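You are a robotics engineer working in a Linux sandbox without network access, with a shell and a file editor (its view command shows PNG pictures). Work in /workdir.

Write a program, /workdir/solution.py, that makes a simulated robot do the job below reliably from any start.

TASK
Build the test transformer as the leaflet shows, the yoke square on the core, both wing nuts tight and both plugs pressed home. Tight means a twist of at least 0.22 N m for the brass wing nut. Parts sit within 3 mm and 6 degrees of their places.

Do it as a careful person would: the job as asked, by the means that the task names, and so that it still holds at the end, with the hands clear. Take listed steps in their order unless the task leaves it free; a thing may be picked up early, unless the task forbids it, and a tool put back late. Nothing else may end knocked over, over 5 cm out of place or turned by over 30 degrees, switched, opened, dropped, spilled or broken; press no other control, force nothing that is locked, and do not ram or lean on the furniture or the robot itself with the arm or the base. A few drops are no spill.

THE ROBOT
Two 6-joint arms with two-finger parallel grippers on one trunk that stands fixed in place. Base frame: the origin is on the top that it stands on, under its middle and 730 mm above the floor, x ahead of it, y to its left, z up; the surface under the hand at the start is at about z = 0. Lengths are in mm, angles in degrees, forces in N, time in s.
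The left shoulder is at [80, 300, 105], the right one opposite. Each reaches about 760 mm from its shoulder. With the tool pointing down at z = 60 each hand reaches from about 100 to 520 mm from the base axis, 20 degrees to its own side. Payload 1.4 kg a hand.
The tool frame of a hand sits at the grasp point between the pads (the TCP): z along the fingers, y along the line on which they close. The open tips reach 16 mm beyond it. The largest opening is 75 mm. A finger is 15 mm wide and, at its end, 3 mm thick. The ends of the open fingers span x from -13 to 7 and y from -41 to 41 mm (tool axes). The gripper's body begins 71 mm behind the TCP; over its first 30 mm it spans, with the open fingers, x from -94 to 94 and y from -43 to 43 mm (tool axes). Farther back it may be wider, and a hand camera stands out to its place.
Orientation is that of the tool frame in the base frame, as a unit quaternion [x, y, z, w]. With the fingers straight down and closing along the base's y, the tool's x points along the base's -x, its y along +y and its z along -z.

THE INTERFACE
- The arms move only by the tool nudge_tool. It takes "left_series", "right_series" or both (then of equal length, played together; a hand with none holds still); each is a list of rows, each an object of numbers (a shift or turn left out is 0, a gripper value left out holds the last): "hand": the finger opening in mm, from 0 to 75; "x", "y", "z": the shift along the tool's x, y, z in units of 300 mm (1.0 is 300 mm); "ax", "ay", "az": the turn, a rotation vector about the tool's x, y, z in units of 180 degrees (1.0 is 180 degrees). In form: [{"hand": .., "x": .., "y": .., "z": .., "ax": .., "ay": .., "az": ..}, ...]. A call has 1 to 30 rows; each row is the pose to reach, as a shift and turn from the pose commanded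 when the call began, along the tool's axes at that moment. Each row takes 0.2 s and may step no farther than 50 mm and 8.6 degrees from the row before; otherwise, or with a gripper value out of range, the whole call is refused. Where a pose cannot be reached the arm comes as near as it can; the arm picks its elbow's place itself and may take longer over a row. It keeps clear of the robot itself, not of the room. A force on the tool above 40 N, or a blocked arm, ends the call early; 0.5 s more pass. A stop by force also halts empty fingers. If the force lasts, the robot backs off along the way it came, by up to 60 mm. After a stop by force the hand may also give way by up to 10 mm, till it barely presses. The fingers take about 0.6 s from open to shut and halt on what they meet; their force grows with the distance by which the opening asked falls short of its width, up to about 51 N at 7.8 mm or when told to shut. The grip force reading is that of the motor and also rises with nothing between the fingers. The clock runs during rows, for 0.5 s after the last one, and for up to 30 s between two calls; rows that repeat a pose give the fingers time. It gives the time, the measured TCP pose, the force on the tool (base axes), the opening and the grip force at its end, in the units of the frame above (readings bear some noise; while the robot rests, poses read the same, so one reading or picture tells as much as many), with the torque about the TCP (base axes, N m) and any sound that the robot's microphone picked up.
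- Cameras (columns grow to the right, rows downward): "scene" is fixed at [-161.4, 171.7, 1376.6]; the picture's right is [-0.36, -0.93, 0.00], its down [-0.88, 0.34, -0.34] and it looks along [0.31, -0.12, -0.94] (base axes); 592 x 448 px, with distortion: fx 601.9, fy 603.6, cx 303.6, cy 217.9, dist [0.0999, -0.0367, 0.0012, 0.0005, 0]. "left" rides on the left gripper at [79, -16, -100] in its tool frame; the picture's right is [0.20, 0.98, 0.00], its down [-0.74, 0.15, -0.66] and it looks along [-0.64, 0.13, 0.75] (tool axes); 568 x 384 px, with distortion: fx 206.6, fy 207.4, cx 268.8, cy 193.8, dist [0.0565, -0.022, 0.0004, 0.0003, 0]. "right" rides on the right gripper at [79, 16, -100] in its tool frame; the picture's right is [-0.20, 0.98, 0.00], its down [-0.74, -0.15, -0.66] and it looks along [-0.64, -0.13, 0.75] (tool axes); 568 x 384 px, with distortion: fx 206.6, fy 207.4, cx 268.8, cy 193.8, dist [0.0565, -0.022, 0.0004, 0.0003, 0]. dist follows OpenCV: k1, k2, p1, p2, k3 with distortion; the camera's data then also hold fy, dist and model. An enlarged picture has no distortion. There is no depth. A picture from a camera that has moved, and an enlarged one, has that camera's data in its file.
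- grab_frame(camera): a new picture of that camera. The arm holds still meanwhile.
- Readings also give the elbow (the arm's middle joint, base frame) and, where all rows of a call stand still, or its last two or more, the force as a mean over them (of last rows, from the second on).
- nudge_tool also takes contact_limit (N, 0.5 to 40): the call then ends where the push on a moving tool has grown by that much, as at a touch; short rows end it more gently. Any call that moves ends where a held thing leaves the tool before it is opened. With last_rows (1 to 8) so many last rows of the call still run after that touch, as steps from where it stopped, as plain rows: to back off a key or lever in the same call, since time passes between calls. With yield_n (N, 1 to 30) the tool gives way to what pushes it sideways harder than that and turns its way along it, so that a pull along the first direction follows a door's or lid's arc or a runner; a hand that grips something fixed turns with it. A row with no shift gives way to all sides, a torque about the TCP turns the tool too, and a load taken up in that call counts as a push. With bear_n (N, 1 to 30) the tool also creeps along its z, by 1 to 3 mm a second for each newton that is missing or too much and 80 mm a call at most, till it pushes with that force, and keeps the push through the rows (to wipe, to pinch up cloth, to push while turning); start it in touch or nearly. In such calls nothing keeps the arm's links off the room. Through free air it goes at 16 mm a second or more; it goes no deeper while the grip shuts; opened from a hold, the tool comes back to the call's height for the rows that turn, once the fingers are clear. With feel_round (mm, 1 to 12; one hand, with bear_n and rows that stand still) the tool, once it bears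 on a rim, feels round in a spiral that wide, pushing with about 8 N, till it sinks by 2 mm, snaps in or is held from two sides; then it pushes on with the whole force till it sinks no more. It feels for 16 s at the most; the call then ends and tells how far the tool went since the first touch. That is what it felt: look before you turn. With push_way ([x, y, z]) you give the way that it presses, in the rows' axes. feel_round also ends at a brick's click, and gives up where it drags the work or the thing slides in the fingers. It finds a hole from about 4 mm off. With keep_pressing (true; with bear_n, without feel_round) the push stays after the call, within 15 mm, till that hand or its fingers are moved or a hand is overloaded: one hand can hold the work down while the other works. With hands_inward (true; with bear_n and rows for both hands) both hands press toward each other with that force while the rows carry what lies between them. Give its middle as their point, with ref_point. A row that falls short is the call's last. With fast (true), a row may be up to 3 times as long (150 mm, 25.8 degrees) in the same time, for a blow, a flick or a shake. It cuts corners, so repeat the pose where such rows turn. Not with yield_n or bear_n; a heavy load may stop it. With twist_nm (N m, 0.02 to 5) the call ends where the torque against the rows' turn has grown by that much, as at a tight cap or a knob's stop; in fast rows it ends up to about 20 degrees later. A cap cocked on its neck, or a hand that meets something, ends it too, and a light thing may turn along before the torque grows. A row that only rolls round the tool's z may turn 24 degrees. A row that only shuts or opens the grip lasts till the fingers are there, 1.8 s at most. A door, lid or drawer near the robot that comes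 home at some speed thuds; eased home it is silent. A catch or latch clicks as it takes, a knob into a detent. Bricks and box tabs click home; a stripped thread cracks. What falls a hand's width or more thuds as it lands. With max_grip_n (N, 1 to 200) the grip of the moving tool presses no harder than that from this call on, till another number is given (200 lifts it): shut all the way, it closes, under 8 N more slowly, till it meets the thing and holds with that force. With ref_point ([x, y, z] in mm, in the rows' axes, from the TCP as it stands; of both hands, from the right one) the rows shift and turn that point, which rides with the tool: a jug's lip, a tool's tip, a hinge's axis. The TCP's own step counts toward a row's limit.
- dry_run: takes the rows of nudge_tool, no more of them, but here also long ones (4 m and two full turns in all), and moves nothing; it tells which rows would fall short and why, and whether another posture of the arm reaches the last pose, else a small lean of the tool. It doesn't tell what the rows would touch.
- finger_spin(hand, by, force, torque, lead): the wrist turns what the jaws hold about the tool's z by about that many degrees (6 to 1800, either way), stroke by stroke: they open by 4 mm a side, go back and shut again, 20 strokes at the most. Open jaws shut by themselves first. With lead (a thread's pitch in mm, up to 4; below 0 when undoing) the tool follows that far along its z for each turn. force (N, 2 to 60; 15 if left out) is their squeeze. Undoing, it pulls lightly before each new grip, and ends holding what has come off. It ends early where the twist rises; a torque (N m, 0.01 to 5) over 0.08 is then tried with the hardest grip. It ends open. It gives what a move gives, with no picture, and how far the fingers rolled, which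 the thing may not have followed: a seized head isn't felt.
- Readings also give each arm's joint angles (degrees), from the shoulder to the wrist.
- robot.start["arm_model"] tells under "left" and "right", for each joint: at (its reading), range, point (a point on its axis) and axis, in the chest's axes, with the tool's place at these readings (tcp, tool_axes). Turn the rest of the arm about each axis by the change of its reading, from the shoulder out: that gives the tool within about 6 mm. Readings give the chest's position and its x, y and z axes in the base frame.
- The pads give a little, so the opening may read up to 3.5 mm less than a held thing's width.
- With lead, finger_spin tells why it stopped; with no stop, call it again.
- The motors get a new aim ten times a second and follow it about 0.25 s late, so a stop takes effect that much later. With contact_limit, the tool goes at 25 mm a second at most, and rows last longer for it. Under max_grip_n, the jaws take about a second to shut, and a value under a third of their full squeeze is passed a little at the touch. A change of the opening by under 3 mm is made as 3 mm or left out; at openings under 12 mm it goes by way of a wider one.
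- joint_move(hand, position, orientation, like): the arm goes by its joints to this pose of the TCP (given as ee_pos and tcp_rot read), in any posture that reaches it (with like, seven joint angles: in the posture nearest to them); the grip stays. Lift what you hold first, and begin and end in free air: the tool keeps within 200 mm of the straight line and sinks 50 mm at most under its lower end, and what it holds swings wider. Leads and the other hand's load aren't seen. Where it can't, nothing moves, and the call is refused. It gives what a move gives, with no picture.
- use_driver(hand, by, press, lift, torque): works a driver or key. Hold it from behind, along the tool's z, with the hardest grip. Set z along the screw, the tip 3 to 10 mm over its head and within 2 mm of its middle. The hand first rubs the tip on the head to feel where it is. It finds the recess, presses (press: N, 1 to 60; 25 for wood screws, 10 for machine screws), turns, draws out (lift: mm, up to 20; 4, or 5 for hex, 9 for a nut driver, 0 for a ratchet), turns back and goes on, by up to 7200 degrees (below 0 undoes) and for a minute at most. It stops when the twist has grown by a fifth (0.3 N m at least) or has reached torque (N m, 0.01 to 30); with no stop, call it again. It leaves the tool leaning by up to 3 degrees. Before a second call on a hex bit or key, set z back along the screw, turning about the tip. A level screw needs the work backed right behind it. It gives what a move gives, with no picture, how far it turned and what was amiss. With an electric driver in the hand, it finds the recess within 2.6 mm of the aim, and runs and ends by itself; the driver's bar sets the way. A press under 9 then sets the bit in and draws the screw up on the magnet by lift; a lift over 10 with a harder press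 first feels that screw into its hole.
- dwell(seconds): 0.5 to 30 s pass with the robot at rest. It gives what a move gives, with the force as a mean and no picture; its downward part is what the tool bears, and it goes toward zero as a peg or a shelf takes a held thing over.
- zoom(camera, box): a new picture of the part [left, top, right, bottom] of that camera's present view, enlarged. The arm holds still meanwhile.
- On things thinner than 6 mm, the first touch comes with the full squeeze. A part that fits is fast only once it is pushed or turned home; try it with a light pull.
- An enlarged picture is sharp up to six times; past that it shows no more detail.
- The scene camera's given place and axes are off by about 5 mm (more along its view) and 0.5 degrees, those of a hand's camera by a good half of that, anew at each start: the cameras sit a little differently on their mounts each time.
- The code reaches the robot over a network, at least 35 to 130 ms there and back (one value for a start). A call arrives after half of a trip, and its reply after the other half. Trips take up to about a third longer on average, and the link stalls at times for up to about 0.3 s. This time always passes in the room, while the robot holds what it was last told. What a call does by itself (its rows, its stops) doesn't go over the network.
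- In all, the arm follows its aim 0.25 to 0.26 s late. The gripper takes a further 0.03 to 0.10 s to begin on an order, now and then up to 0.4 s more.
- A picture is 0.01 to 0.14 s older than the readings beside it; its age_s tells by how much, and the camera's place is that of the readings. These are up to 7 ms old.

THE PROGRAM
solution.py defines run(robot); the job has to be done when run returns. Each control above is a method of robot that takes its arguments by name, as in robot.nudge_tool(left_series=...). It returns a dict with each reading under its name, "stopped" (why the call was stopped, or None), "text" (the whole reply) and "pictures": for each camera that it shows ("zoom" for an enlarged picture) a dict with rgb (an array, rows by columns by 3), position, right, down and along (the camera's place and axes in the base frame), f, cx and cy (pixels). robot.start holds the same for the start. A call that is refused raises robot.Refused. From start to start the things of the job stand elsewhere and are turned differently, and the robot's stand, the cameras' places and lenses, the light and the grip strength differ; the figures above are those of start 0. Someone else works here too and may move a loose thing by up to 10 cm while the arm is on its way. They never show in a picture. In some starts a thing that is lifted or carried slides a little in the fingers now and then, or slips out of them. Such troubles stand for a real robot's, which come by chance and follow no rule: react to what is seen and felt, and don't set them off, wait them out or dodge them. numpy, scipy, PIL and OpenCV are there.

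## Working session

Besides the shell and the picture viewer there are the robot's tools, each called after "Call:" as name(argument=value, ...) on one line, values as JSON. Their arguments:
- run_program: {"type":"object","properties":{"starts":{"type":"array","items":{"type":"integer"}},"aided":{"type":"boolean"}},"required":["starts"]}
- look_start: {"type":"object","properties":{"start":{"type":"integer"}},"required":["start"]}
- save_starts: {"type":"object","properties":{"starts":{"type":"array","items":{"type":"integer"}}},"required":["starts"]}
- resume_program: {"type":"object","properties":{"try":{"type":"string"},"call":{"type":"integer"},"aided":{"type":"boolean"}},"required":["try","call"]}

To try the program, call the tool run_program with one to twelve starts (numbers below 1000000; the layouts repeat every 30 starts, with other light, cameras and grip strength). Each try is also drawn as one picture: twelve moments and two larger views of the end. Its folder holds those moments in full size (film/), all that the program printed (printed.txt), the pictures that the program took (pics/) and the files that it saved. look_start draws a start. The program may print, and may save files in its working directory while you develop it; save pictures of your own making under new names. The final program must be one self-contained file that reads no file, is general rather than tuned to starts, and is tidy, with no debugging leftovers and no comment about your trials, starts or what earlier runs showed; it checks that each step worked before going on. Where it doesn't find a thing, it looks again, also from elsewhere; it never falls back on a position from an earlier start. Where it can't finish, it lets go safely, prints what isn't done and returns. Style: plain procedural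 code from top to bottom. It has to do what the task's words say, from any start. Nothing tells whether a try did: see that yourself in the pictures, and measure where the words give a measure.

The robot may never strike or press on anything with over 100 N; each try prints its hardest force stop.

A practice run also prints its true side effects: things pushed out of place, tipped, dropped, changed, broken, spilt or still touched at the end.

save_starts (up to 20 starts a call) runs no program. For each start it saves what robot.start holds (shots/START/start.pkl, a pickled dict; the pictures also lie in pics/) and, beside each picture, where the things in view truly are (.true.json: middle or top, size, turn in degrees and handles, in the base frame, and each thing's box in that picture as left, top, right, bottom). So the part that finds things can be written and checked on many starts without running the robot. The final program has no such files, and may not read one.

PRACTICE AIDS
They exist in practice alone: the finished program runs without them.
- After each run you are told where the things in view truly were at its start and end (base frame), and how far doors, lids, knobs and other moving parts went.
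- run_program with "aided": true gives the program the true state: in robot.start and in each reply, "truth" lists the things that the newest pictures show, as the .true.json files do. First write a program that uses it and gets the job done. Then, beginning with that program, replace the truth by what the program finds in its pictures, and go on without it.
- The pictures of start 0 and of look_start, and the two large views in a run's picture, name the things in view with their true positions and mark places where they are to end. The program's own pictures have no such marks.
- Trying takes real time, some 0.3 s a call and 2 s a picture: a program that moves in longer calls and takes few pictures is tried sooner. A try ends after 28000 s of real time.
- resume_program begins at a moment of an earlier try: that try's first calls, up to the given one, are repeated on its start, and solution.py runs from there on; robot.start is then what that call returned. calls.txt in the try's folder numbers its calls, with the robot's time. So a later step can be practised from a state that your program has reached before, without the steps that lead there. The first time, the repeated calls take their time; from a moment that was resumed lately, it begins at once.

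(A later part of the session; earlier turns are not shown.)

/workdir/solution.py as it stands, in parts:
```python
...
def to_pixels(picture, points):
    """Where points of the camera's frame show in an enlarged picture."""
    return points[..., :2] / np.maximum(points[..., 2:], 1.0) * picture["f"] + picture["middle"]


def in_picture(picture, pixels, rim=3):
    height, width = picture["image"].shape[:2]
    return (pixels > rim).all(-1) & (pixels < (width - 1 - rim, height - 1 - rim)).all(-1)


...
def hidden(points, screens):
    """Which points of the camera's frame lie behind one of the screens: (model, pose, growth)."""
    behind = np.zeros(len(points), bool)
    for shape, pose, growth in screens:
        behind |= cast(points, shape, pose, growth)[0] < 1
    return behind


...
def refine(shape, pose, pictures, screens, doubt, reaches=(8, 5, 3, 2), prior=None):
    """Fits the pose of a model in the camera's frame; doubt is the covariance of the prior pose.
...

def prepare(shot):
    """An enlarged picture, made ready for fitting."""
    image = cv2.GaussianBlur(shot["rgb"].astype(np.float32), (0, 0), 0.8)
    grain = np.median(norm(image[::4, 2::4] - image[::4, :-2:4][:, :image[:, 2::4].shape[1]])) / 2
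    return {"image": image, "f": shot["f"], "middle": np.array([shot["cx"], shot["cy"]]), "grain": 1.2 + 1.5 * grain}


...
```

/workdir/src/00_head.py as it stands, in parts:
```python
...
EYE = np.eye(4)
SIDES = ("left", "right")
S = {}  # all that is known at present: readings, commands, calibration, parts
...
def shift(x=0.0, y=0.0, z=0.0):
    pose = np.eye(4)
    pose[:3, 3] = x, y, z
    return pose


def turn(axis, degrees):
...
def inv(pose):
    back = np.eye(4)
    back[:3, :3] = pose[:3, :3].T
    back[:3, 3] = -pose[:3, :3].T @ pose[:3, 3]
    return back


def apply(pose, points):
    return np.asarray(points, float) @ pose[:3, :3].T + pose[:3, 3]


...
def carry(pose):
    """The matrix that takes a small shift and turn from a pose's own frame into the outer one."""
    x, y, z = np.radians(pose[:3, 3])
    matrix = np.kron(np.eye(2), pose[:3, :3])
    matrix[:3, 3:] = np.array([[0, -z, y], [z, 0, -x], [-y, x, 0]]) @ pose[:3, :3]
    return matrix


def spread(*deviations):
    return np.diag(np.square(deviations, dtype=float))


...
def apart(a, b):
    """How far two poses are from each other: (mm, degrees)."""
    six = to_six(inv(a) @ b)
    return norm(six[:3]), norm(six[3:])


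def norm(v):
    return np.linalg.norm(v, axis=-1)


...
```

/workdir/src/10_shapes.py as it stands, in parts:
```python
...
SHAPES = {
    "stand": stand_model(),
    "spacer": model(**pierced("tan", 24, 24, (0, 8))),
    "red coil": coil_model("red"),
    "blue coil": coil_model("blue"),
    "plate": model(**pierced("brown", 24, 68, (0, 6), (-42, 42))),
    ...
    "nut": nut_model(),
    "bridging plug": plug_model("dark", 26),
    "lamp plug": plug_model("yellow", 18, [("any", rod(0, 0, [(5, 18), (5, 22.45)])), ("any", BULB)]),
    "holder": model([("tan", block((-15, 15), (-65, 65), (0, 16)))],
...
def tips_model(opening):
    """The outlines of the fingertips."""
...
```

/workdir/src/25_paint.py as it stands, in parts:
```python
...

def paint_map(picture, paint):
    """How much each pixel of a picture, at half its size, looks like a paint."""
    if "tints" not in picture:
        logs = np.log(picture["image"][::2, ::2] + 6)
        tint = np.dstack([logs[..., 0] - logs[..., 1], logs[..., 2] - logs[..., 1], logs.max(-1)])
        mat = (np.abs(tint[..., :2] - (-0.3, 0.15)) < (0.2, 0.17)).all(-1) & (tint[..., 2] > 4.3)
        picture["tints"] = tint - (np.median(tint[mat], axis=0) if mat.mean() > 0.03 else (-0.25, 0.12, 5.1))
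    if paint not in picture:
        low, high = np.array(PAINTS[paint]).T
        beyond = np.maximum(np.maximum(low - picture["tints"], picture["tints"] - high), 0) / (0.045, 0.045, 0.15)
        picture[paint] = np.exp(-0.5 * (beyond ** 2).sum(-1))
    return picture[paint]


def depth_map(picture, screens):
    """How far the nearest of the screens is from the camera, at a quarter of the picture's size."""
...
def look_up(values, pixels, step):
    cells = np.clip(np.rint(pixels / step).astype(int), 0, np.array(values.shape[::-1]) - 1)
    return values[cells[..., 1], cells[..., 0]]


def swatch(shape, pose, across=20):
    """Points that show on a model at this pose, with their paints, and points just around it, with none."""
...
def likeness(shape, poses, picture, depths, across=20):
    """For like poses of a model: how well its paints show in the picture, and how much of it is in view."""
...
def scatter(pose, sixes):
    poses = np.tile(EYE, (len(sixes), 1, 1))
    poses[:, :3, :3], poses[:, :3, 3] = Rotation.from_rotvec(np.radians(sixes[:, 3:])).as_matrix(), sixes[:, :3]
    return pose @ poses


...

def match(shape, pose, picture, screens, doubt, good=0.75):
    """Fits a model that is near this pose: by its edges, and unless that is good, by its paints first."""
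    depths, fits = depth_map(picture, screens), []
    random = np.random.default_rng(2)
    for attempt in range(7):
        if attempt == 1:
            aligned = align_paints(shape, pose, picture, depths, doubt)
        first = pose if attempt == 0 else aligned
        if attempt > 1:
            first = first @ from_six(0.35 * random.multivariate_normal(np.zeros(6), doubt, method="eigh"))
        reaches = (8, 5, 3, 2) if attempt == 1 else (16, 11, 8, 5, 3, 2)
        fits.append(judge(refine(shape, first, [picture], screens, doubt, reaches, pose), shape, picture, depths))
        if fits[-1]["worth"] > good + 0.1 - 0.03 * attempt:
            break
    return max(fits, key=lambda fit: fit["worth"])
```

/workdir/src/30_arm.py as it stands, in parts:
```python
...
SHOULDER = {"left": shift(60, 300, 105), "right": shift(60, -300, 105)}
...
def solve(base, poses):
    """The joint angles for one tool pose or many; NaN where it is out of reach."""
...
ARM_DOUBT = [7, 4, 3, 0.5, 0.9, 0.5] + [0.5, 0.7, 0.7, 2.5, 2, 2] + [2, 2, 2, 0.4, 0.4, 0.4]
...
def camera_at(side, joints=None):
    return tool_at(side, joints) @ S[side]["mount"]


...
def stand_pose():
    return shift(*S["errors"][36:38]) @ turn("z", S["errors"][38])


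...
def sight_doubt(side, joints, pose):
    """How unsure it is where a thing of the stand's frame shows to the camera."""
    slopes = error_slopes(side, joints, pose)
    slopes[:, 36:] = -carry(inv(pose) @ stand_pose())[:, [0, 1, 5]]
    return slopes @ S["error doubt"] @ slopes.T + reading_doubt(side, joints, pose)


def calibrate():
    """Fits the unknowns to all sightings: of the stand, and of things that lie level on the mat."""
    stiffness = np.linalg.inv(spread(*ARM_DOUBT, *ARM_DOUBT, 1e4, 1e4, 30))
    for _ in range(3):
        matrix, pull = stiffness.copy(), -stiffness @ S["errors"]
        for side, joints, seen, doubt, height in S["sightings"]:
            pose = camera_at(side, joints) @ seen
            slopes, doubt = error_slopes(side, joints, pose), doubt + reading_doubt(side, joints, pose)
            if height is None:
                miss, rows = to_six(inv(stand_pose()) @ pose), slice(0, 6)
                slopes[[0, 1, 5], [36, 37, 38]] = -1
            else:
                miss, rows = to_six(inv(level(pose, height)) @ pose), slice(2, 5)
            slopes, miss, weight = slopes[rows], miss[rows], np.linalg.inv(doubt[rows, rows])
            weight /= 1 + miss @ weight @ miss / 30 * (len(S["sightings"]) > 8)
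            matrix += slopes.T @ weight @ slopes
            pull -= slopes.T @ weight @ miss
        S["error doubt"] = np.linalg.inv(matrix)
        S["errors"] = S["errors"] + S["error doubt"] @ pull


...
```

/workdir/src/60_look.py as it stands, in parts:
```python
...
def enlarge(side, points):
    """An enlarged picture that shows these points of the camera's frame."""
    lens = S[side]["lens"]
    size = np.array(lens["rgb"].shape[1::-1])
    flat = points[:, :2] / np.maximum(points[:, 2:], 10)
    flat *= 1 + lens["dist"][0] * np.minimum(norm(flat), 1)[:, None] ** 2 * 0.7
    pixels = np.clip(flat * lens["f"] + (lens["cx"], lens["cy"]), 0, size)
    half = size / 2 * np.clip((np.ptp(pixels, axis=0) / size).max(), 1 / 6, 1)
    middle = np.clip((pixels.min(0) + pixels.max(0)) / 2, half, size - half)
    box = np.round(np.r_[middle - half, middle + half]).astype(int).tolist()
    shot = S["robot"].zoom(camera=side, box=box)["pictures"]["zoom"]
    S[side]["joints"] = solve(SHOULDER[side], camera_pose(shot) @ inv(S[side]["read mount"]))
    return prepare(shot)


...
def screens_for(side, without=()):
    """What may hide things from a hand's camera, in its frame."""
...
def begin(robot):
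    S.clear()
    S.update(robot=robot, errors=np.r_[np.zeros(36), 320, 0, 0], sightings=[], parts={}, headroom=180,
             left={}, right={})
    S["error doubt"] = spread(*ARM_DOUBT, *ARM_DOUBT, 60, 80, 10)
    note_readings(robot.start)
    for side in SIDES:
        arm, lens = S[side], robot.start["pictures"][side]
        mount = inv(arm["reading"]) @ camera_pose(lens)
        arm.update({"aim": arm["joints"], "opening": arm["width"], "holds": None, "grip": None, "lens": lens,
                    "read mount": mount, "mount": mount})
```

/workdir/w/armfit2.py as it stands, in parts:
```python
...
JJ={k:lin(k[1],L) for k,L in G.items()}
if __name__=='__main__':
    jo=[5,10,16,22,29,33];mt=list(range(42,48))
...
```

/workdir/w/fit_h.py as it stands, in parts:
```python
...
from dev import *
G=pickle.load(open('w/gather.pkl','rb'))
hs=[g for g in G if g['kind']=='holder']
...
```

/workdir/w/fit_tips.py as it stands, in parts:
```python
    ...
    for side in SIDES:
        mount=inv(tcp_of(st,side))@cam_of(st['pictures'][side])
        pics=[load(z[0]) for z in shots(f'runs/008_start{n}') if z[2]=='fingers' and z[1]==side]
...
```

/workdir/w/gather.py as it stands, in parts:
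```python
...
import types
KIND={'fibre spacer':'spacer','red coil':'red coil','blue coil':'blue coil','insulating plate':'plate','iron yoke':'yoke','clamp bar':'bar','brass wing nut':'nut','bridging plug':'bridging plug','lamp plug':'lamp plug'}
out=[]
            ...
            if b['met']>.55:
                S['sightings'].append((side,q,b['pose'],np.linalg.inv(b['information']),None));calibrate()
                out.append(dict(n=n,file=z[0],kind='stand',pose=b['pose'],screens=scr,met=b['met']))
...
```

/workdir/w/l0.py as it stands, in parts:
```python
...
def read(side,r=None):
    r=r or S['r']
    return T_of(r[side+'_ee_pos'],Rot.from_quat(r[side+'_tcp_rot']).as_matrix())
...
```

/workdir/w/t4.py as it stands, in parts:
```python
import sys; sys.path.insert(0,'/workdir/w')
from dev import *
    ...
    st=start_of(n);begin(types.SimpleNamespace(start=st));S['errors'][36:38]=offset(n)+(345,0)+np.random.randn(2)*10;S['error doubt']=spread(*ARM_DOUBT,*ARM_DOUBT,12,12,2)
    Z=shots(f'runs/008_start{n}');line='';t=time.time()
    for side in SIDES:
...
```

```bash
cd /workdir && python3 - <<'E'
s=open('src/25_paint.py').read()
old=s[s.index('def paint_map'):s.index('    if paint not in picture:')]
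new='''def tints(image):
    logs = np.log(image[::2, ::2].astype(np.float32) + 6)
    return np.dstack([logs[..., 0] - logs[..., 1], logs[..., 2] - logs[..., 1], logs.max(-1)])


def mat_tint(tint, guess=(-0.27, 0.14, 5.1), within=(0.17, 0.15, 0.8)):
    """The mat's colour in a picture: that of the pixels which are near the guess."""
    mat = (np.abs(tint - guess) < within).all(-1)
    return np.median(tint[mat], axis=0) if mat.mean() > 0.03 else np.array(guess)


def paint_map(picture, paint):
    """How much each pixel of a picture, at half its size, looks like a paint."""
    if "tints" not in picture:
        tint = tints(picture["image"])
        picture["tints"] = tint - mat_tint(tint, picture["mat"], (0.09, 0.05, 0.6))
'''
s=s.replace(old,new)
s+='''

def blobs(picture, paint, size, camera, height, depths, area):
    """The places at this height, inside the area, where unexplained patches of a paint and of that size show."""
    rows, columns = depths.shape
    pixels = np.stack(np.meshgrid(np.arange(columns), np.arange(rows)), -1) * 4.0
    rays = np.dstack([(pixels - picture["middle"]) / picture["f"], np.ones(depths.shape)]) @ camera[:3, :3].T
    far = (height - camera[2, 3]) / np.minimum(rays[..., 2], -0.05)
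    places = camera[:3, 3] + rays * far[..., None]
    inside = ((places[..., :2] > area[0]) & (places[..., :2] < area[1])).all(-1) & np.isinf(depths)
    if not inside.any():
        return []
    patch = cv2.resize(paint_map(picture, paint), (columns, rows), interpolation=cv2.INTER_AREA) * inside
    sigma = 0.3 * size * picture["f"] / np.median(far[inside]) / 4
    strength = cv2.GaussianBlur(patch, (0, 0), sigma) - 0.6 * cv2.GaussianBlur(patch, (0, 0), 2.5 * sigma)
    peaks = (strength == cv2.dilate(strength, np.ones((2 * int(sigma) + 3,) * 2))) & (strength > 0.1)
    return places[peaks][np.argsort(-strength[peaks])][:5]


def planar_doubt(shape, pose, *deviations):
    """A doubt along the base's axes about a model's middle, in the model's own frame."""
    lever = carry(inv(pose) @ shift(*apply(pose, shape["corners"].mean(0))))
    return lever @ spread(*deviations) @ lever.T


def search(shape, rests, picture, camera, screens, area, loose=1.0):
    """Looks all over a picture for a model in one of its rests: (pose on the mat, turns). Best fits first."""
    depths, back, found = depth_map(picture, screens), inv(camera), []
    middle, extent = shape["corners"].mean(0), np.ptp(shape["corners"], axis=0)
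    size = 0.8 * np.sqrt(np.prod(np.sort(extent)[1:]))
    for place in blobs(picture, shape["paints"][0], size, camera, apply(rests[0][0], middle)[2] + 4, depths, area):
        guesses = []
        for rest, turns in rests:
            rest = shift(*-apply(rest, middle)[:2]) @ rest
            steps = np.maximum(np.abs(rest[:2, :3]) @ extent, 30) * 0.09
            grid = np.array([(0, 0)] + [(i, j) for i in range(-3, 4) for j in range(-3, 4)]) * steps
            for angle in turns:
                poses = scatter(shift(*place[:2]) @ turn("z", angle), np.c_[grid, np.zeros((len(grid), 4))]) @ rest
                like, seen = likeness(shape, back @ poses, picture, depths, 15)
                score = like * np.minimum(seen + 0.3, 1)
                guesses.append((score.max(), poses[score.argmax()], steps))
        guesses.sort(key=lambda guess: -guess[0])
        tried = []
        for score, pose, steps in guesses:
            if len(tried) == 4 or score < max(0.33, 0.75 * guesses[0][0]):
                break
            if all(apart(pose, other)[1] > 25 for other in tried):
                tried.append(pose)
                doubt = planar_doubt(shape, pose, steps.mean(), steps.mean(), 2 * loose, loose, loose, 7)
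                found.append(match(shape, back @ pose, picture, screens, doubt, 0.6, depths))
    return sorted(found, key=lambda fit: -fit["worth"])
'''
s=s.replace('''def match(shape, pose, picture, screens, doubt, good=0.75):''','''def match(shape, pose, picture, screens, doubt, good=0.75, depths=None):''')
s=s.replace('''    depths, fits = depth_map(picture, screens), []
    random = np.random.default_rng(2)
''','''    depths = depth_map(picture, screens) if depths is None else depths
    random, fits = np.random.default_rng(2), []
''')
open('src/25_paint.py','w').write(s)
s=open('src/20_fit.py').read()
s=s.replace('def prepare(shot):','def prepare(shot, mat):').replace('''"grain": 1.2 + 1.5 * grain}''','''"grain": 1.2 + 1.5 * grain,
            "mat": mat}''')
open('src/20_fit.py','w').write(s)
s=open('src/60_look.py').read()
s=s.replace('return prepare(shot)','return prepare(shot, S[side]["mat"])').replace('''"read mount": mount, "mount": mount})''','''"read mount": mount, "mount": mount, "mat": mat_tint(tints(lens["rgb"]))})''')
open('src/60_look.py','w').write(s)
s=open('w/dev.py').read()
s=s.replace("def load(f):","def load(f,mat=None):").replace("p=prepare(j);","p=prepare(j,mat_tint(tints(j['rgb'])) if mat is None else mat);")
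open('w/dev.py','w').write(s)
E
cat > src/15_parts.py <<'E'
# ---------------------------------------------------------------- the parts and how they may lie

MAT = 10.0
ROUND, HALF, QUARTER = range(0, 360, 15), range(0, 180, 12), range(0, 90, 15)
ON_SIDE = [turn("y", 90), turn("x", 90), turn("x", -90), turn("x", 180)]


def resting(shape, attitude=EYE, raised=0.0):
    """The pose in which a model lies on the mat in this attitude."""
    return shift(0, 0, MAT + raised - apply(attitude, shape["edges"][:, :3])[:, 2].min()) @ attitude


def rests(kind):
    """How a part may lie, the usual ways first: (pose, the turns about the vertical that differ)."""
    shape = SHAPES[kind]
    if kind in ("plate", "bar"):
        return [(resting(shape, raised=12), HALF), (resting(shape), HALF)]
    if kind.endswith("coil"):
        return [(resting(shape, attitude), ROUND) for attitude in (EYE, *ON_SIDE)]
    if kind.endswith("plug"):
        return [(resting(shape, turn("y", 90)), ROUND), (resting(shape, raised=1), HALF), (resting(shape, turn("x", 90)), ROUND)]
    if kind == "nut":
        return [(resting(shape), HALF)] + [(resting(shape, turn("y", 90) @ turn("z", a)), ROUND) for a in (19.5, -19.5)]
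    return [(resting(shape), QUARTER if kind == "spacer" else HALF)]


E
sed -i '/^MAT = 10.0$/d' src/30_arm.py
cat > w/t5.py <<'E'
import sys; sys.path.insert(0,'/workdir/w')
from dev import *
import types,time
KIND={'fibre spacer':'spacer','red coil':'red coil','blue coil':'blue coil','insulating plate':'plate','iron yoke':'yoke','clamp bar':'bar','brass wing nut':'nut','bridging plug':'bridging plug','lamp plug':'lamp plug'}
def calib(n):
    st=start_of(n);begin(types.SimpleNamespace(start=st));S['errors'][36:38]=offset(n)+(345,0);S['error doubt']=spread(*ARM_DOUBT,*ARM_DOUBT,10,10,2)
    Z=shots(f'runs/008_start{n}')
    for side in SIDES:
        pics=[load(z[0]) for z in Z if z[2]=='fingers' and z[1]==side];m=S[side]['mount']
        L=carry(m);f=refine(tips_model(75),inv(m),pics,[],L@spread(2,2,3,.1,.1,.1)@L.T,reaches=(50,30,18,10,6,4,3));S[side]['mount']=inv(f['pose'])
        zs=[z for z in Z if z[2]=='stand' and z[1]==side]
        for z in (zs[1],zs[0],zs[2]):
            p=load(z[0],S[side]['mat']);q=S[side]['joints']=solve(SHOULDER[side],p['cam']@inv(S[side]['read mount']))
            b=match(SHAPES['stand'],inv(camera_at(side))@stand_pose(),p,screens_for(side,['stand']),sight_doubt(side,q,stand_pose()))
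            if b['met']>.6: S['sightings'].append((side,q,b['pose'],np.linalg.inv(b['information']),None));calibrate()
    return Z
if __name__=='__main__':
  for n in map(int,sys.argv[1:]):
    Z=calib(n);W=stand_pose()@shift(*-(offset(n)+(345,0)));t0=time.time();line=''
    area=stand_pose()[:2,3]+np.array([(-160,-500),(190,500)])
    for z in Z:
        if z[2]!='survey': continue
        side=z[1];p=load(z[0],S[side]['mat']);S[side]['joints']=solve(SHOULDER[side],p['cam']@inv(S[side]['read mount']));cam=camera_at(side)
        for kind in ('red coil','blue coil','plate','holder','bar','yoke','spacer','lamp plug','bridging plug','nut'):
            if kind!='nut' and kind!='spacer' and any(q['kind']==kind and q['good'] for q in S['parts'].values()): continue
            R=rests(kind);R=R[:1] if kind in('red coil','blue coil','plate','bar') else R[:2] if 'plug' in kind else R
            fs=search(SHAPES[kind],R,p,cam,screens_for(side),area,4 if kind in('nut','lamp plug','bridging plug') else 1)
            for f in fs:
                if f['worth']<.35: continue
                c=apply(inv(W)@cam@f['pose'],SHAPES[kind]['corners'].mean(0))
                if any(norm(q['c']-c)<15 for q in S['parts'].values()): continue
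                ts=[t['centre'] for t in truth(n) if KIND.get(t['name'])==kind] if kind!='holder' else [[*(offset(n)+(370,-325)),18]]
                e=min(norm(c-t) for t in ts);good=f['worth']>.55 and f['seen']>.6
                line+=' %s%s:%.2f/%.2f/%.2f(%.0f)'%('!' if e>5 else '','+' if good else '',f['met'],f['like'],f['seen'],e)+kind[:5].replace(' ','')
                if good: S['parts'][len(S['parts'])]=dict(shape=SHAPES[kind],pose=cam@f['pose'],kind=kind,good=good,c=c)
    print(n,len(S['parts']),'%.0fs'%(time.time()-t0),line,flush=True)
E
python3 w/t5.py 1 2 3 4 & python3 w/t5.py 6 7 12 24; wait
```

```text
1 14 69s  :0.82/0.80/0.30(2)redc !:0.79/0.80/0.30(10)redc :0.44/0.63/0.29(2)redc +:0.93/0.87/1.00(1)space !:0.46/0.63/0.67(557)nut !:0.41/0.57/0.81(560)nut +:0.86/0.88/1.00(3)redc :0.78/0.68/0.22(4)bar !:0.74/0.73/0.47(151)bar !:0.72/0.73/0.56(166)bar !:0.52/0.41/0.92(288)bar !:0.46/0.44/0.59(80)bar !:0.50/0.54/0.85(509)bridg !+:0.58/0.65/0.61(537)nut !+:0.98/0.83/0.64(6)plate !+:0.58/0.76/0.72(54)bar !:0.59/0.55/0.82(100)bar !:0.52/0.58/0.61(135)bar !:0.56/0.47/0.49(105)bar !+:0.96/0.50/1.00(6)yoke !+:0.77/0.40/0.81(31)yoke !:0.85/0.71/0.63(627)bridg !:0.53/0.63/0.52(688)nut !:0.55/0.58/0.51(685)nut !:0.44/0.57/0.47(684)nut !:0.39/0.65/0.49(688)nut !:0.65/0.33/1.00(638)bridg !:0.53/0.41/1.00(638)bridg !:0.58/0.38/1.00(643)bridg !:0.45/0.45/0.99(638)bridg !:0.51/0.58/1.00(521)nut !:0.50/0.60/0.80(527)nut !:0.56/0.46/0.76(639)nut !:0.47/0.54/0.87(518)nut !:0.46/0.52/0.91(637)nut !:0.50/0.42/0.77(633)nut !:0.44/0.51/0.97(637)nut !:0.39/0.60/0.85(526)nut !:0.99/0.82/0.31(10)blue :0.98/0.80/0.31(3)blue :0.66/0.66/0.33(5)blue !:0.56/0.63/0.30(7)blue +:0.99/0.81/1.00(3)space +:0.64/0.78/0.90(5)nut +:0.81/0.88/1.00(3)blue !:0.43/0.64/0.17(37)holde :0.40/0.66/0.15(2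)holde !:0.47/0.51/0.60(91)nut !:0.45/0.47/0.70(89)nut !+:0.75/0.89/0.98(9)holde !:0.54/0.54/1.00(6)bridg !:0.53/0.47/1.00(16)bridg +:0.59/0.80/1.00(5)nut !+:0.68/0.74/0.93(11)lamp !+:0.79/0.51/1.00(6)bridg !:0.54/0.52/1.00(14)bridg !:0.51/0.63/0.74(140)nut !:0.60/0.45/0.56(158)nut !:0.49/0.50/0.79(135)nut !:0.46/0.51/0.63(161)nut !:0.43/0.54/0.67(164)nut !:0.44/0.46/0.89(133)nut
6 15 72s  !:0.88/0.78/0.23(14)redc :0.88/0.80/0.22(3)redc :0.51/0.59/0.18(3)redc !:0.59/0.43/0.20(11)redc !:0.37/0.65/0.78(340)bar +:0.96/0.87/1.00(2)space !:0.40/0.60/0.74(437)nut !:0.40/0.57/0.87(435)nut !:0.41/0.53/0.77(447)nut +:0.86/0.89/1.00(2)redc !+:0.62/0.70/1.00(16)redc !:0.67/0.69/0.55(168)bar !+:0.67/0.66/0.61(176)bar :0.63/0.74/0.22(3)bar !:0.50/0.42/0.68(433)yoke !:0.48/0.39/0.80(218)yoke !:0.49/0.60/0.62(363)nut !:0.44/0.50/0.71(361)nut !:0.45/0.47/0.69(362)nut +:0.96/0.87/0.73(1)plate +:1.00/0.52/1.00(1)yoke !:0.45/0.46/1.00(727)bridg !:0.49/0.37/1.00(472)nut !:0.83/0.83/0.43(11)blue !:0.39/0.61/0.39(11)blue +:0.99/0.87/1.00(2)space +:0.71/0.80/1.00(1)nut +:0.86/0.83/1.00(2)blue !+:0.66/0.68/1.00(14)blue !:0.62/0.40/0.77(120)bridg !:0.56/0.44/1.00(335)bridg !:0.60/0.52/0.58(220)bridg !:0.47/0.47/1.00(129)bridg !+:0.78/0.92/0.95(9)holde !+:0.69/0.87/0.75(28)holde !+:0.69/0.91/1.00(5)lamp +:0.69/0.55/1.00(5)bridg !:0.51/0.56/1.00(21)bridg !:0.51/0.55/1.00(87)bridg !:0.39/0.55/0.68(88)bridg +:0.63/0.83/1.00(4)nut
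2 13 71s  +:0.89/0.85/0.79(1)redc !+:0.82/0.74/0.66(16)redc !:0.39/0.62/0.65(349)bar +:0.86/0.79/1.00(2)space !:0.50/0.45/0.71(564)nut !:0.75/0.57/0.32(551)nut !+:0.85/0.77/0.61(165)bar !:0.54/0.38/1.00(415)bridg !:0.50/0.71/0.42(506)nut !:0.46/0.58/0.52(505)nut :0.98/0.78/0.38(5)plate +:0.99/0.39/1.00(4)yoke !:0.55/0.49/0.41(130)yoke !:0.50/0.81/0.66(644)bridg !:0.53/0.56/1.00(563)bridg !:0.48/0.44/1.00(686)bridg !:0.50/0.43/0.43(675)nut !:0.38/0.69/0.78(553)nut !:0.42/0.56/0.38(671)nut +:0.92/0.86/1.00(5)plate !:0.52/0.45/1.00(633)bridg !:0.63/0.87/0.67(640)bridg !:0.51/0.40/1.00(608)nut +:0.89/0.84/0.72(2)blue !:0.78/0.74/0.57(17)blue +:0.84/0.85/1.00(2)space !:0.54/0.37/1.00(239)bridg !:0.61/0.43/0.95(117)bridg !:0.59/0.37/1.00(301)bridg +:0.70/0.77/0.87(5)nut !+:0.75/0.63/1.00(9)holde +:0.64/0.62/1.00(5)bridg !+:0.60/0.60/1.00(19)bridg +:0.67/0.67/1.00(4)nut !:0.50/0.53/0.65(121)nut !:0.52/0.48/0.49(123)nut !:0.45/0.53/0.61(121)nut !:0.43/0.56/0.44(122)nut
7 15 73s  !:0.43/0.53/0.52(303)bar :0.93/0.87/0.48(1)space :0.93/0.87/0.48(1)space :0.93/0.87/0.48(1)space :0.93/0.87/0.48(1)space :0.93/0.86/0.48(1)space !:0.43/0.55/0.50(479)bridg !:0.39/0.56/0.66(470)bridg !:0.46/0.66/0.80(420)nut !:0.45/0.62/0.79(421)nut !:0.39/0.66/0.90(418)nut !:0.38/0.64/0.87(419)nut !:0.36/0.64/0.84(420)nut !:0.36/0.64/0.77(421)nut +:0.81/0.92/0.99(3)redc !+:0.75/0.85/0.81(19)redc !:0.54/0.44/0.42(530)holde !+:0.64/0.64/0.66(107)bar !:0.55/0.58/0.66(67)bar !:0.54/0.57/0.67(68)bar +:1.00/0.86/0.99(3)space !+:0.58/0.63/0.62(528)nut +:0.99/0.47/1.00(5)yoke !+:0.83/0.47/0.67(36)yoke !:0.47/0.44/1.00(78)yoke !:0.46/0.44/1.00(78)yoke !:0.55/0.50/0.68(492)nut !:0.45/0.59/0.67(492)nut !+:0.89/0.83/0.99(5)plate !:0.72/0.74/0.66(671)bridg !:0.49/0.46/1.00(603)nut +:1.00/0.83/1.00(1)space !:0.47/0.46/1.00(202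)lamp !+:0.85/0.83/1.00(5)nut +:0.79/0.88/1.00(2)blue !+:0.60/0.66/1.00(16)blue !:0.38/0.59/0.21(153)space !:0.45/0.56/0.43(13)bridg !:0.50/0.38/1.00(287)bridg !:0.49/0.40/1.00(226)bridg !:0.47/0.58/0.71(101)nut !:0.39/0.62/0.88(94)nut !:0.62/0.35/0.73(411)nut !+:0.91/0.89/1.00(10)holde !+:0.76/0.91/0.80(6)lamp +:0.64/0.73/1.00(5)nut
12 17 55s  :0.90/0.83/0.53(3)redc !:0.73/0.58/0.47(13)redc !:0.54/0.75/0.54(6)redc +:0.93/0.80/0.71(4)plate +:0.89/0.85/0.99(4)space !:0.46/0.65/0.74(618)nut !:0.44/0.53/0.64(617)nut !:0.46/0.48/0.68(618)nut +:0.87/0.85/1.00(3)redc !+:0.80/0.75/0.86(165)bar !+:0.80/0.76/0.75(148)bar +:0.67/0.90/0.70(3)bar !:0.83/0.44/0.39(14)yoke !:0.72/0.52/0.31(399)yoke :0.63/0.43/0.37(4)yoke !:0.48/0.50/0.45(7)yoke !:0.48/0.49/0.45(7)yoke !+:0.75/0.41/0.98(582)bridg !:0.59/0.46/0.80(617)bridg !:0.57/0.41/0.85(617)bridg !:0.51/0.40/0.77(617)bridg !+:0.68/0.50/0.74(618)nut !:0.42/0.57/0.79(671)nut !:0.42/0.55/0.68(666)nut !:0.50/0.60/0.36(544)nut !:0.45/0.47/0.87(550)nut !:0.50/0.70/0.36(544)nut !:0.38/0.60/0.92(671)nut !:0.41/0.52/0.59(667)nut +:0.99/0.58/0.85(4)yoke !:0.54/0.37/0.99(80)yoke !:0.48/0.45/0.72(666)nut !:0.56/0.30/0.69(789)nut !:0.40/0.54/0.68(665)nut +:0.84/0.62/0.95(0)space +:0.83/0.85/1.00(4)blue !+:0.69/0.68/1.00(15)blue !:0.88/0.76/0.40(52)holde !:0.86/0.71/0.38(46)holde !:0.80/0.80/0.34(22)holde !+:0.79/0.81/0.64(42)holde !+:0.73/0.84/0.90(16)holde !:0.46/0.50/0.34(18)space !+:0.90/0.83/1.00(7)nut !:0.46/0.67/0.72(102)nut !:0.46/0.63/0.40(102)nut !:0.38/0.63/0.72(104)nut !+:0.59/0.79/1.00(13)lamp !+:0.86/0.82/1.00(8)nut !:0.61/0.55/0.96(111)nut !:0.57/0.49/0.94(111)nut !:0.51/0.46/1.00(122)nut !:0.59/0.42/0.88(132)nut !:0.44/0.56/0.92(113)nut !:0.45/0.46/0.89(131)nut
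3 15 62s  !:0.41/0.65/0.74(338)bar +:0.93/0.82/1.00(3)space !:0.40/0.72/0.74(537)bridg +:0.84/0.86/1.00(3)redc !+:0.69/0.69/1.00(13)redc !+:0.67/0.67/0.62(164)bar :0.63/0.79/0.31(4)bar !:0.58/0.55/0.68(397)yoke !:0.53/0.55/0.68(397)yoke !:0.55/0.34/0.92(217)yoke !:0.63/0.42/0.62(559)bridg !:0.40/0.57/0.51(580)nut !+:0.90/0.87/0.82(6)plate !+:1.00/0.51/1.00(6)yoke !:0.69/0.40/1.00(17)yoke !:0.65/0.39/1.00(27)yoke !:0.44/0.55/1.00(514)bridg !:1.00/0.79/0.69(615)bridg !+:0.66/0.63/0.63(575)nut !:0.41/0.56/0.73(691)nut !:0.46/0.43/0.67(696)nut :0.86/0.85/0.41(1)blue !:0.86/0.77/0.42(12)blue :0.86/0.84/0.41(1)blue !:0.55/0.57/0.57(16)blue +:0.94/0.82/1.00(0)space +:0.82/0.50/1.00(1)bridg !:0.42/0.49/1.00(17)bridg +:0.94/0.82/1.00(2)nut !+:0.71/0.81/1.00(62)nut +:0.94/0.79/1.00(3)blue !+:0.69/0.67/1.00(14)blue !+:0.73/0.89/0.65(7)holde !+:0.81/0.84/0.73(7)lamp !:0.74/0.60/0.17(104)lamp !:0.53/0.57/0.60(169)nut !:0.53/0.44/0.62(233)nut !:0.46/0.45/0.62(232)nut !:0.39/0.55/0.77(170)nut !:0.43/0.49/0.69(189)nut
4 13 74s  !:0.84/0.71/0.27(12)redc :0.79/0.74/0.28(1)redc :0.48/0.63/0.27(1)redc +:0.88/0.82/1.00(1)space !:0.54/0.59/0.71(513)nut !:0.47/0.58/0.70(512)nut !:0.47/0.56/0.83(513)nut !:0.44/0.56/0.63(499)nut !:0.40/0.57/0.85(506)nut !:0.38/0.59/1.00(505)nut +:0.83/0.88/1.00(2)redc !+:0.65/0.69/1.00(15)redc !+:0.73/0.72/0.64(172)bar !:0.72/0.68/0.28(14)bar !:0.48/0.49/0.59(75)bar !:0.54/0.38/0.67(400)yoke :0.88/0.82/0.45(3)lamp !:0.52/0.66/0.57(6)lamp !:0.50/0.48/0.95(466)bridg !:0.57/0.41/0.78(528)bridg !:0.62/0.38/0.58(519)bridg !:0.48/0.53/0.66(429)bridg !:0.57/0.58/0.91(111)nut !:0.45/0.66/0.80(113)nut !:0.48/0.64/0.72(116)nut !:0.43/0.55/0.86(417)nut !:0.43/0.47/0.86(417)nut +:0.98/0.85/0.79(3)plate +:0.98/0.50/1.00(2)yoke !:0.51/0.50/1.00(81)yoke !:0.49/0.71/0.85(612)nut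 !:0.47/0.59/0.72(610)nut !:0.40/0.59/0.62(613)nut !:0.50/0.39/0.95(459)bridg !:1.00/0.82/0.65(539)bridg !:0.53/0.49/0.86(414)nut !:0.48/0.51/0.87(413)nut !:0.54/0.42/1.00(534)nut !:0.49/0.49/1.00(413)nut +:0.93/0.87/1.00(2)blue !+:0.69/0.65/1.00(15)blue :1.00/0.72/0.20(2)space :1.00/0.74/0.21(2)space +:0.89/0.90/1.00(2)lamp !:0.50/0.65/0.70(150)nut !:0.48/0.65/0.81(150)nut !:0.39/0.70/0.83(149)nut !:0.37/0.67/0.84(149)nut !:0.74/0.70/0.19(8)holde !:0.58/0.68/0.19(9)holde !:0.54/0.52/0.33(64)holde !+:0.95/0.83/1.00(6)nut !+:0.74/0.92/0.99(9)holde +:1.00/0.81/1.00(4)space !:0.56/0.50/1.00(162)bridg !:0.53/0.39/1.00(160)bridg !:0.47/0.47/1.00(17)bridg !:0.45/0.48/1.00(18)bridg +:0.82/0.82/1.00(4)nut !:0.50/0.47/0.61(155)nut !:0.50/0.49/0.76(150)nut !:0.46/0.44/0.79(154)nut
24 16 84s  +:0.87/0.88/1.00(2)redc !+:0.69/0.69/1.00(17)redc !:0.39/0.56/0.67(356)bar +:0.94/0.86/1.00(2)space !:0.59/0.53/0.64(409)nut !:0.71/0.68/0.41(95)bar !:0.67/0.70/0.45(100)bar !+:0.66/0.70/0.96(161)bar !+:0.64/0.55/0.66(54)bar !+:0.73/0.50/0.75(34)yoke !+:0.72/0.44/0.99(14)yoke !+:0.61/0.59/0.78(400)nut !:0.47/0.45/0.96(378)nut !:0.49/0.38/1.00(569)bridg !:0.43/0.68/0.64(376)nut !:0.46/0.67/0.59(376)nut !+:0.88/0.78/0.97(7)plate !:0.53/0.38/0.99(524)nut :0.80/0.83/0.43(2)blue !:0.78/0.75/0.38(13)blue :0.72/0.83/0.43(2)blue +:0.89/0.84/1.00(4)space +:0.75/0.77/1.00(3)nut !:0.50/0.61/0.55(58)nut !:0.57/0.53/0.45(55)nut !:0.44/0.67/0.61(60)nut !:0.36/0.64/0.60(61)nut +:0.81/0.85/0.97(4)blue !+:0.58/0.62/0.62(18)holde !+:0.56/0.63/0.65(37)holde !+:0.90/0.89/1.00(5)lamp !:0.49/0.66/1.00(19)lamp +:0.65/0.66/1.00(2)nut !:0.49/0.40/1.00(67)bridg !:0.53/0.32/1.00(53)bridg !:0.45/0.50/0.70(139)nut !:0.44/0.48/0.68(137)nut !:0.41/0.51/0.86(137)nut
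```

```bash
cd /workdir && cat > w/t6.py <<'E'
import sys; sys.path.insert(0,'/workdir/w')
from dev import *
import matplotlib; matplotlib.use('Agg'); import matplotlib.pyplot as plt
G=pickle.load(open('w/gather.pkl','rb'));D={}
M={}
for g in G:
    if g['kind'] not in('yoke','bridging plug','stand','nut','bar') or g['met']<.7: continue
    side='left' if any(z[0]==g['file'] and z[1]=='left' for z in shots('runs/008_start%d'%g['n'])) else 'right'
    key=g['n'],side
    if key not in M: M[key]=mat_tint(tints(start_of(g['n'])['pictures'][side]['rgb']))
    p=load(g['file'],M[key]);paint_map(p,'red')
    pts,pa=swatch(SHAPES[g['kind']],g['pose'],25);P=apply(g['pose'],pts);px=to_pixels(p,P);ok=in_picture(p,px)&~hidden(P,g['screens'])
    for k in set(pa): D.setdefault((g['kind'],k),[]).append(look_up(p['tints'],px[ok&(pa==k)],2))
fig,ax=plt.subplots(2,5,figsize=(18,8))
for i,(kind,k) in enumerate([('yoke','dark'),('bridging plug','dark'),('stand','dark'),('nut','brass'),('bar','steel')]):
    for kk,c in(('','c'),(k,'k')):
        v=np.vstack(D[kind,kk]);v=v[np.random.permutation(len(v))[:2500]]
        ax[0,i].plot(v[:,0],v[:,1],c+'.',ms=2);ax[1,i].plot(v[:,0],v[:,2],c+'.',ms=2)
    ax[0,i].set_title(kind);ax[0,i].set_xlim(-.3,.7);ax[1,i].set_xlim(-.3,.7);ax[0,i].set_ylim(-.6,.3);ax[0,i].grid();ax[1,i].grid()
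plt.tight_layout();plt.savefig('w/a.png',dpi=80)
print({k:v.round(2).tolist() for k,v in list(M.items())[:8]})
E
python3 w/t6.py
```

```text
Traceback (most recent call last):
  File "/workdir/w/t6.py", line 3, in <module>
    import matplotlib; matplotlib.use('Agg'); import matplotlib.pyplot as plt
    ^^^^^^^^^^^^^^^^^
ModuleNotFoundError: No module named 'matplotlib'
```

View /workdir/w/a.png

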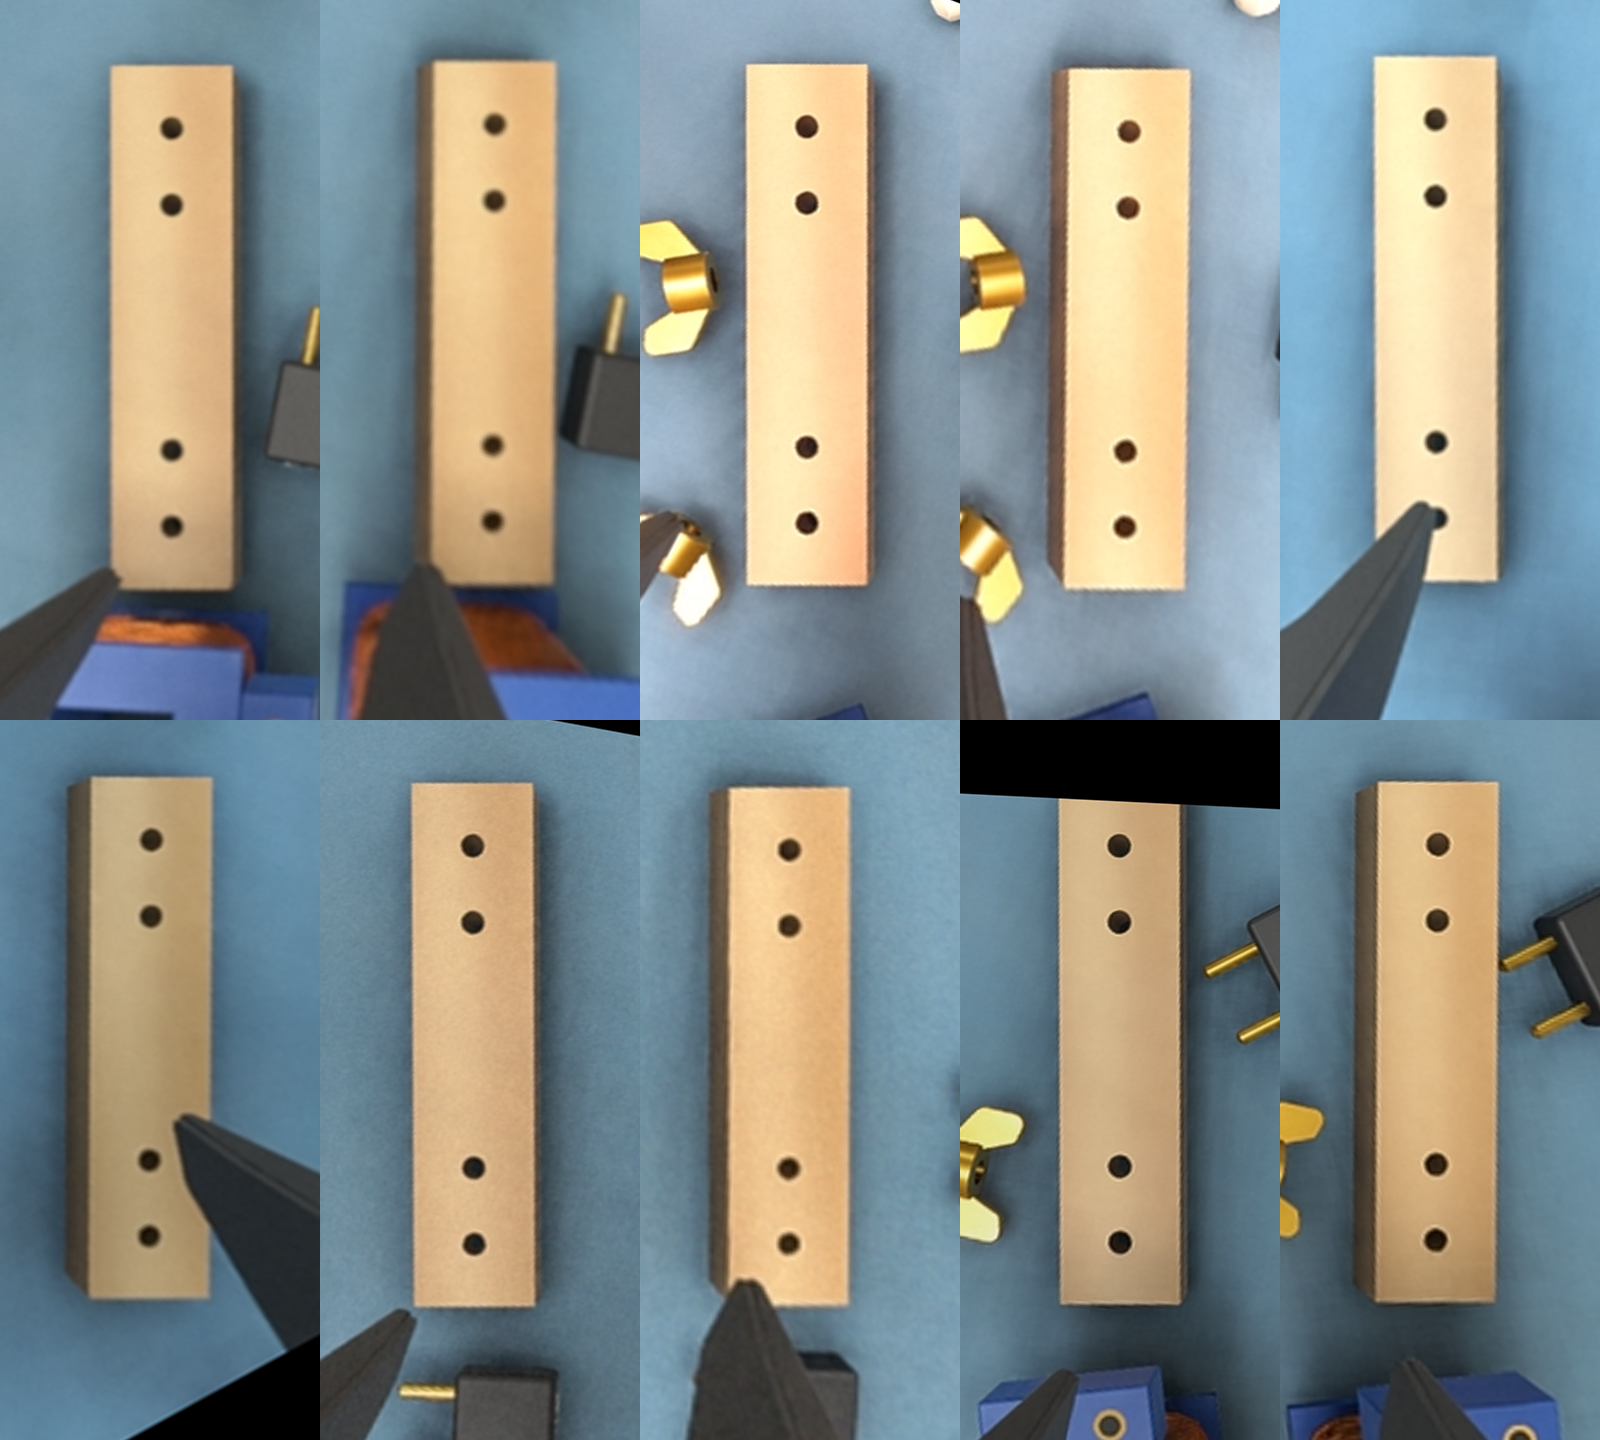

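```bash
cd /workdir && python3 - <<'E'
s=open('w/t6.py').read()
s=s.replace("import matplotlib; matplotlib.use('Agg'); import matplotlib.pyplot as plt\n","")
a=s.index('fig,ax=');b=s.index("print({k")
s=s[:a]+'''ims=[]
for row,(lo,hi,st) in ((1,(-.6,.3,.1)),(2,(-2,.8,.5))):
  for kind,k in[('yoke','dark'),('bridging plug','dark'),('stand','dark'),('nut','brass'),('bar','steel')]:
    im=np.full((260,300,3),255,np.uint8);X=lambda a:((a+.3)*300).astype(int);Y=lambda b:((hi-b)/(hi-lo)*260).astype(int)
    for a in np.arange(-.3,.7,.1): im[:,min(299,X(np.array(a+1e-6)))]=200 if abs(a)>.01 else 90
    for b in np.arange(lo,hi,st): im[min(259,Y(np.array(b+1e-6)))]=200 if abs(b)>.01 else 90
    for kk,c in(('',(0,170,255)),(k,(200,0,0))):
        v=np.vstack(D[kind,kk]);v=v[np.random.permutation(len(v))[:3500]];im[np.clip(Y(v[:,row]),0,259),np.clip(X(v[:,0]),0,299)]=c
    ims.append(im)
tile(ims,5,'w/a.png')
'''+s[b:]
open('w/t6.py','w').write(s)
E
python3 w/t6.py
```

```text
Traceback (most recent call last):
  File "/workdir/w/t6.py", line 12, in <module>
    for k in set(pa): D.setdefault((g['kind'],k),[]).append(look_up(p['tints'],px[ok&(pa==k)],2))
                                                            ~~~~~~~^^^^^^^^^^^^^^^^^^^^^^^^^^^^^
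  File "/workdir/src/25_paint.py", line 44, in look_up
    cells = np.clip(np.rint(pixels / step).astype(int), 0, np.array(values.shape[::-1]) - 1)
ValueError: operands could not be broadcast together with shapes (66,2) () (3,) 
```

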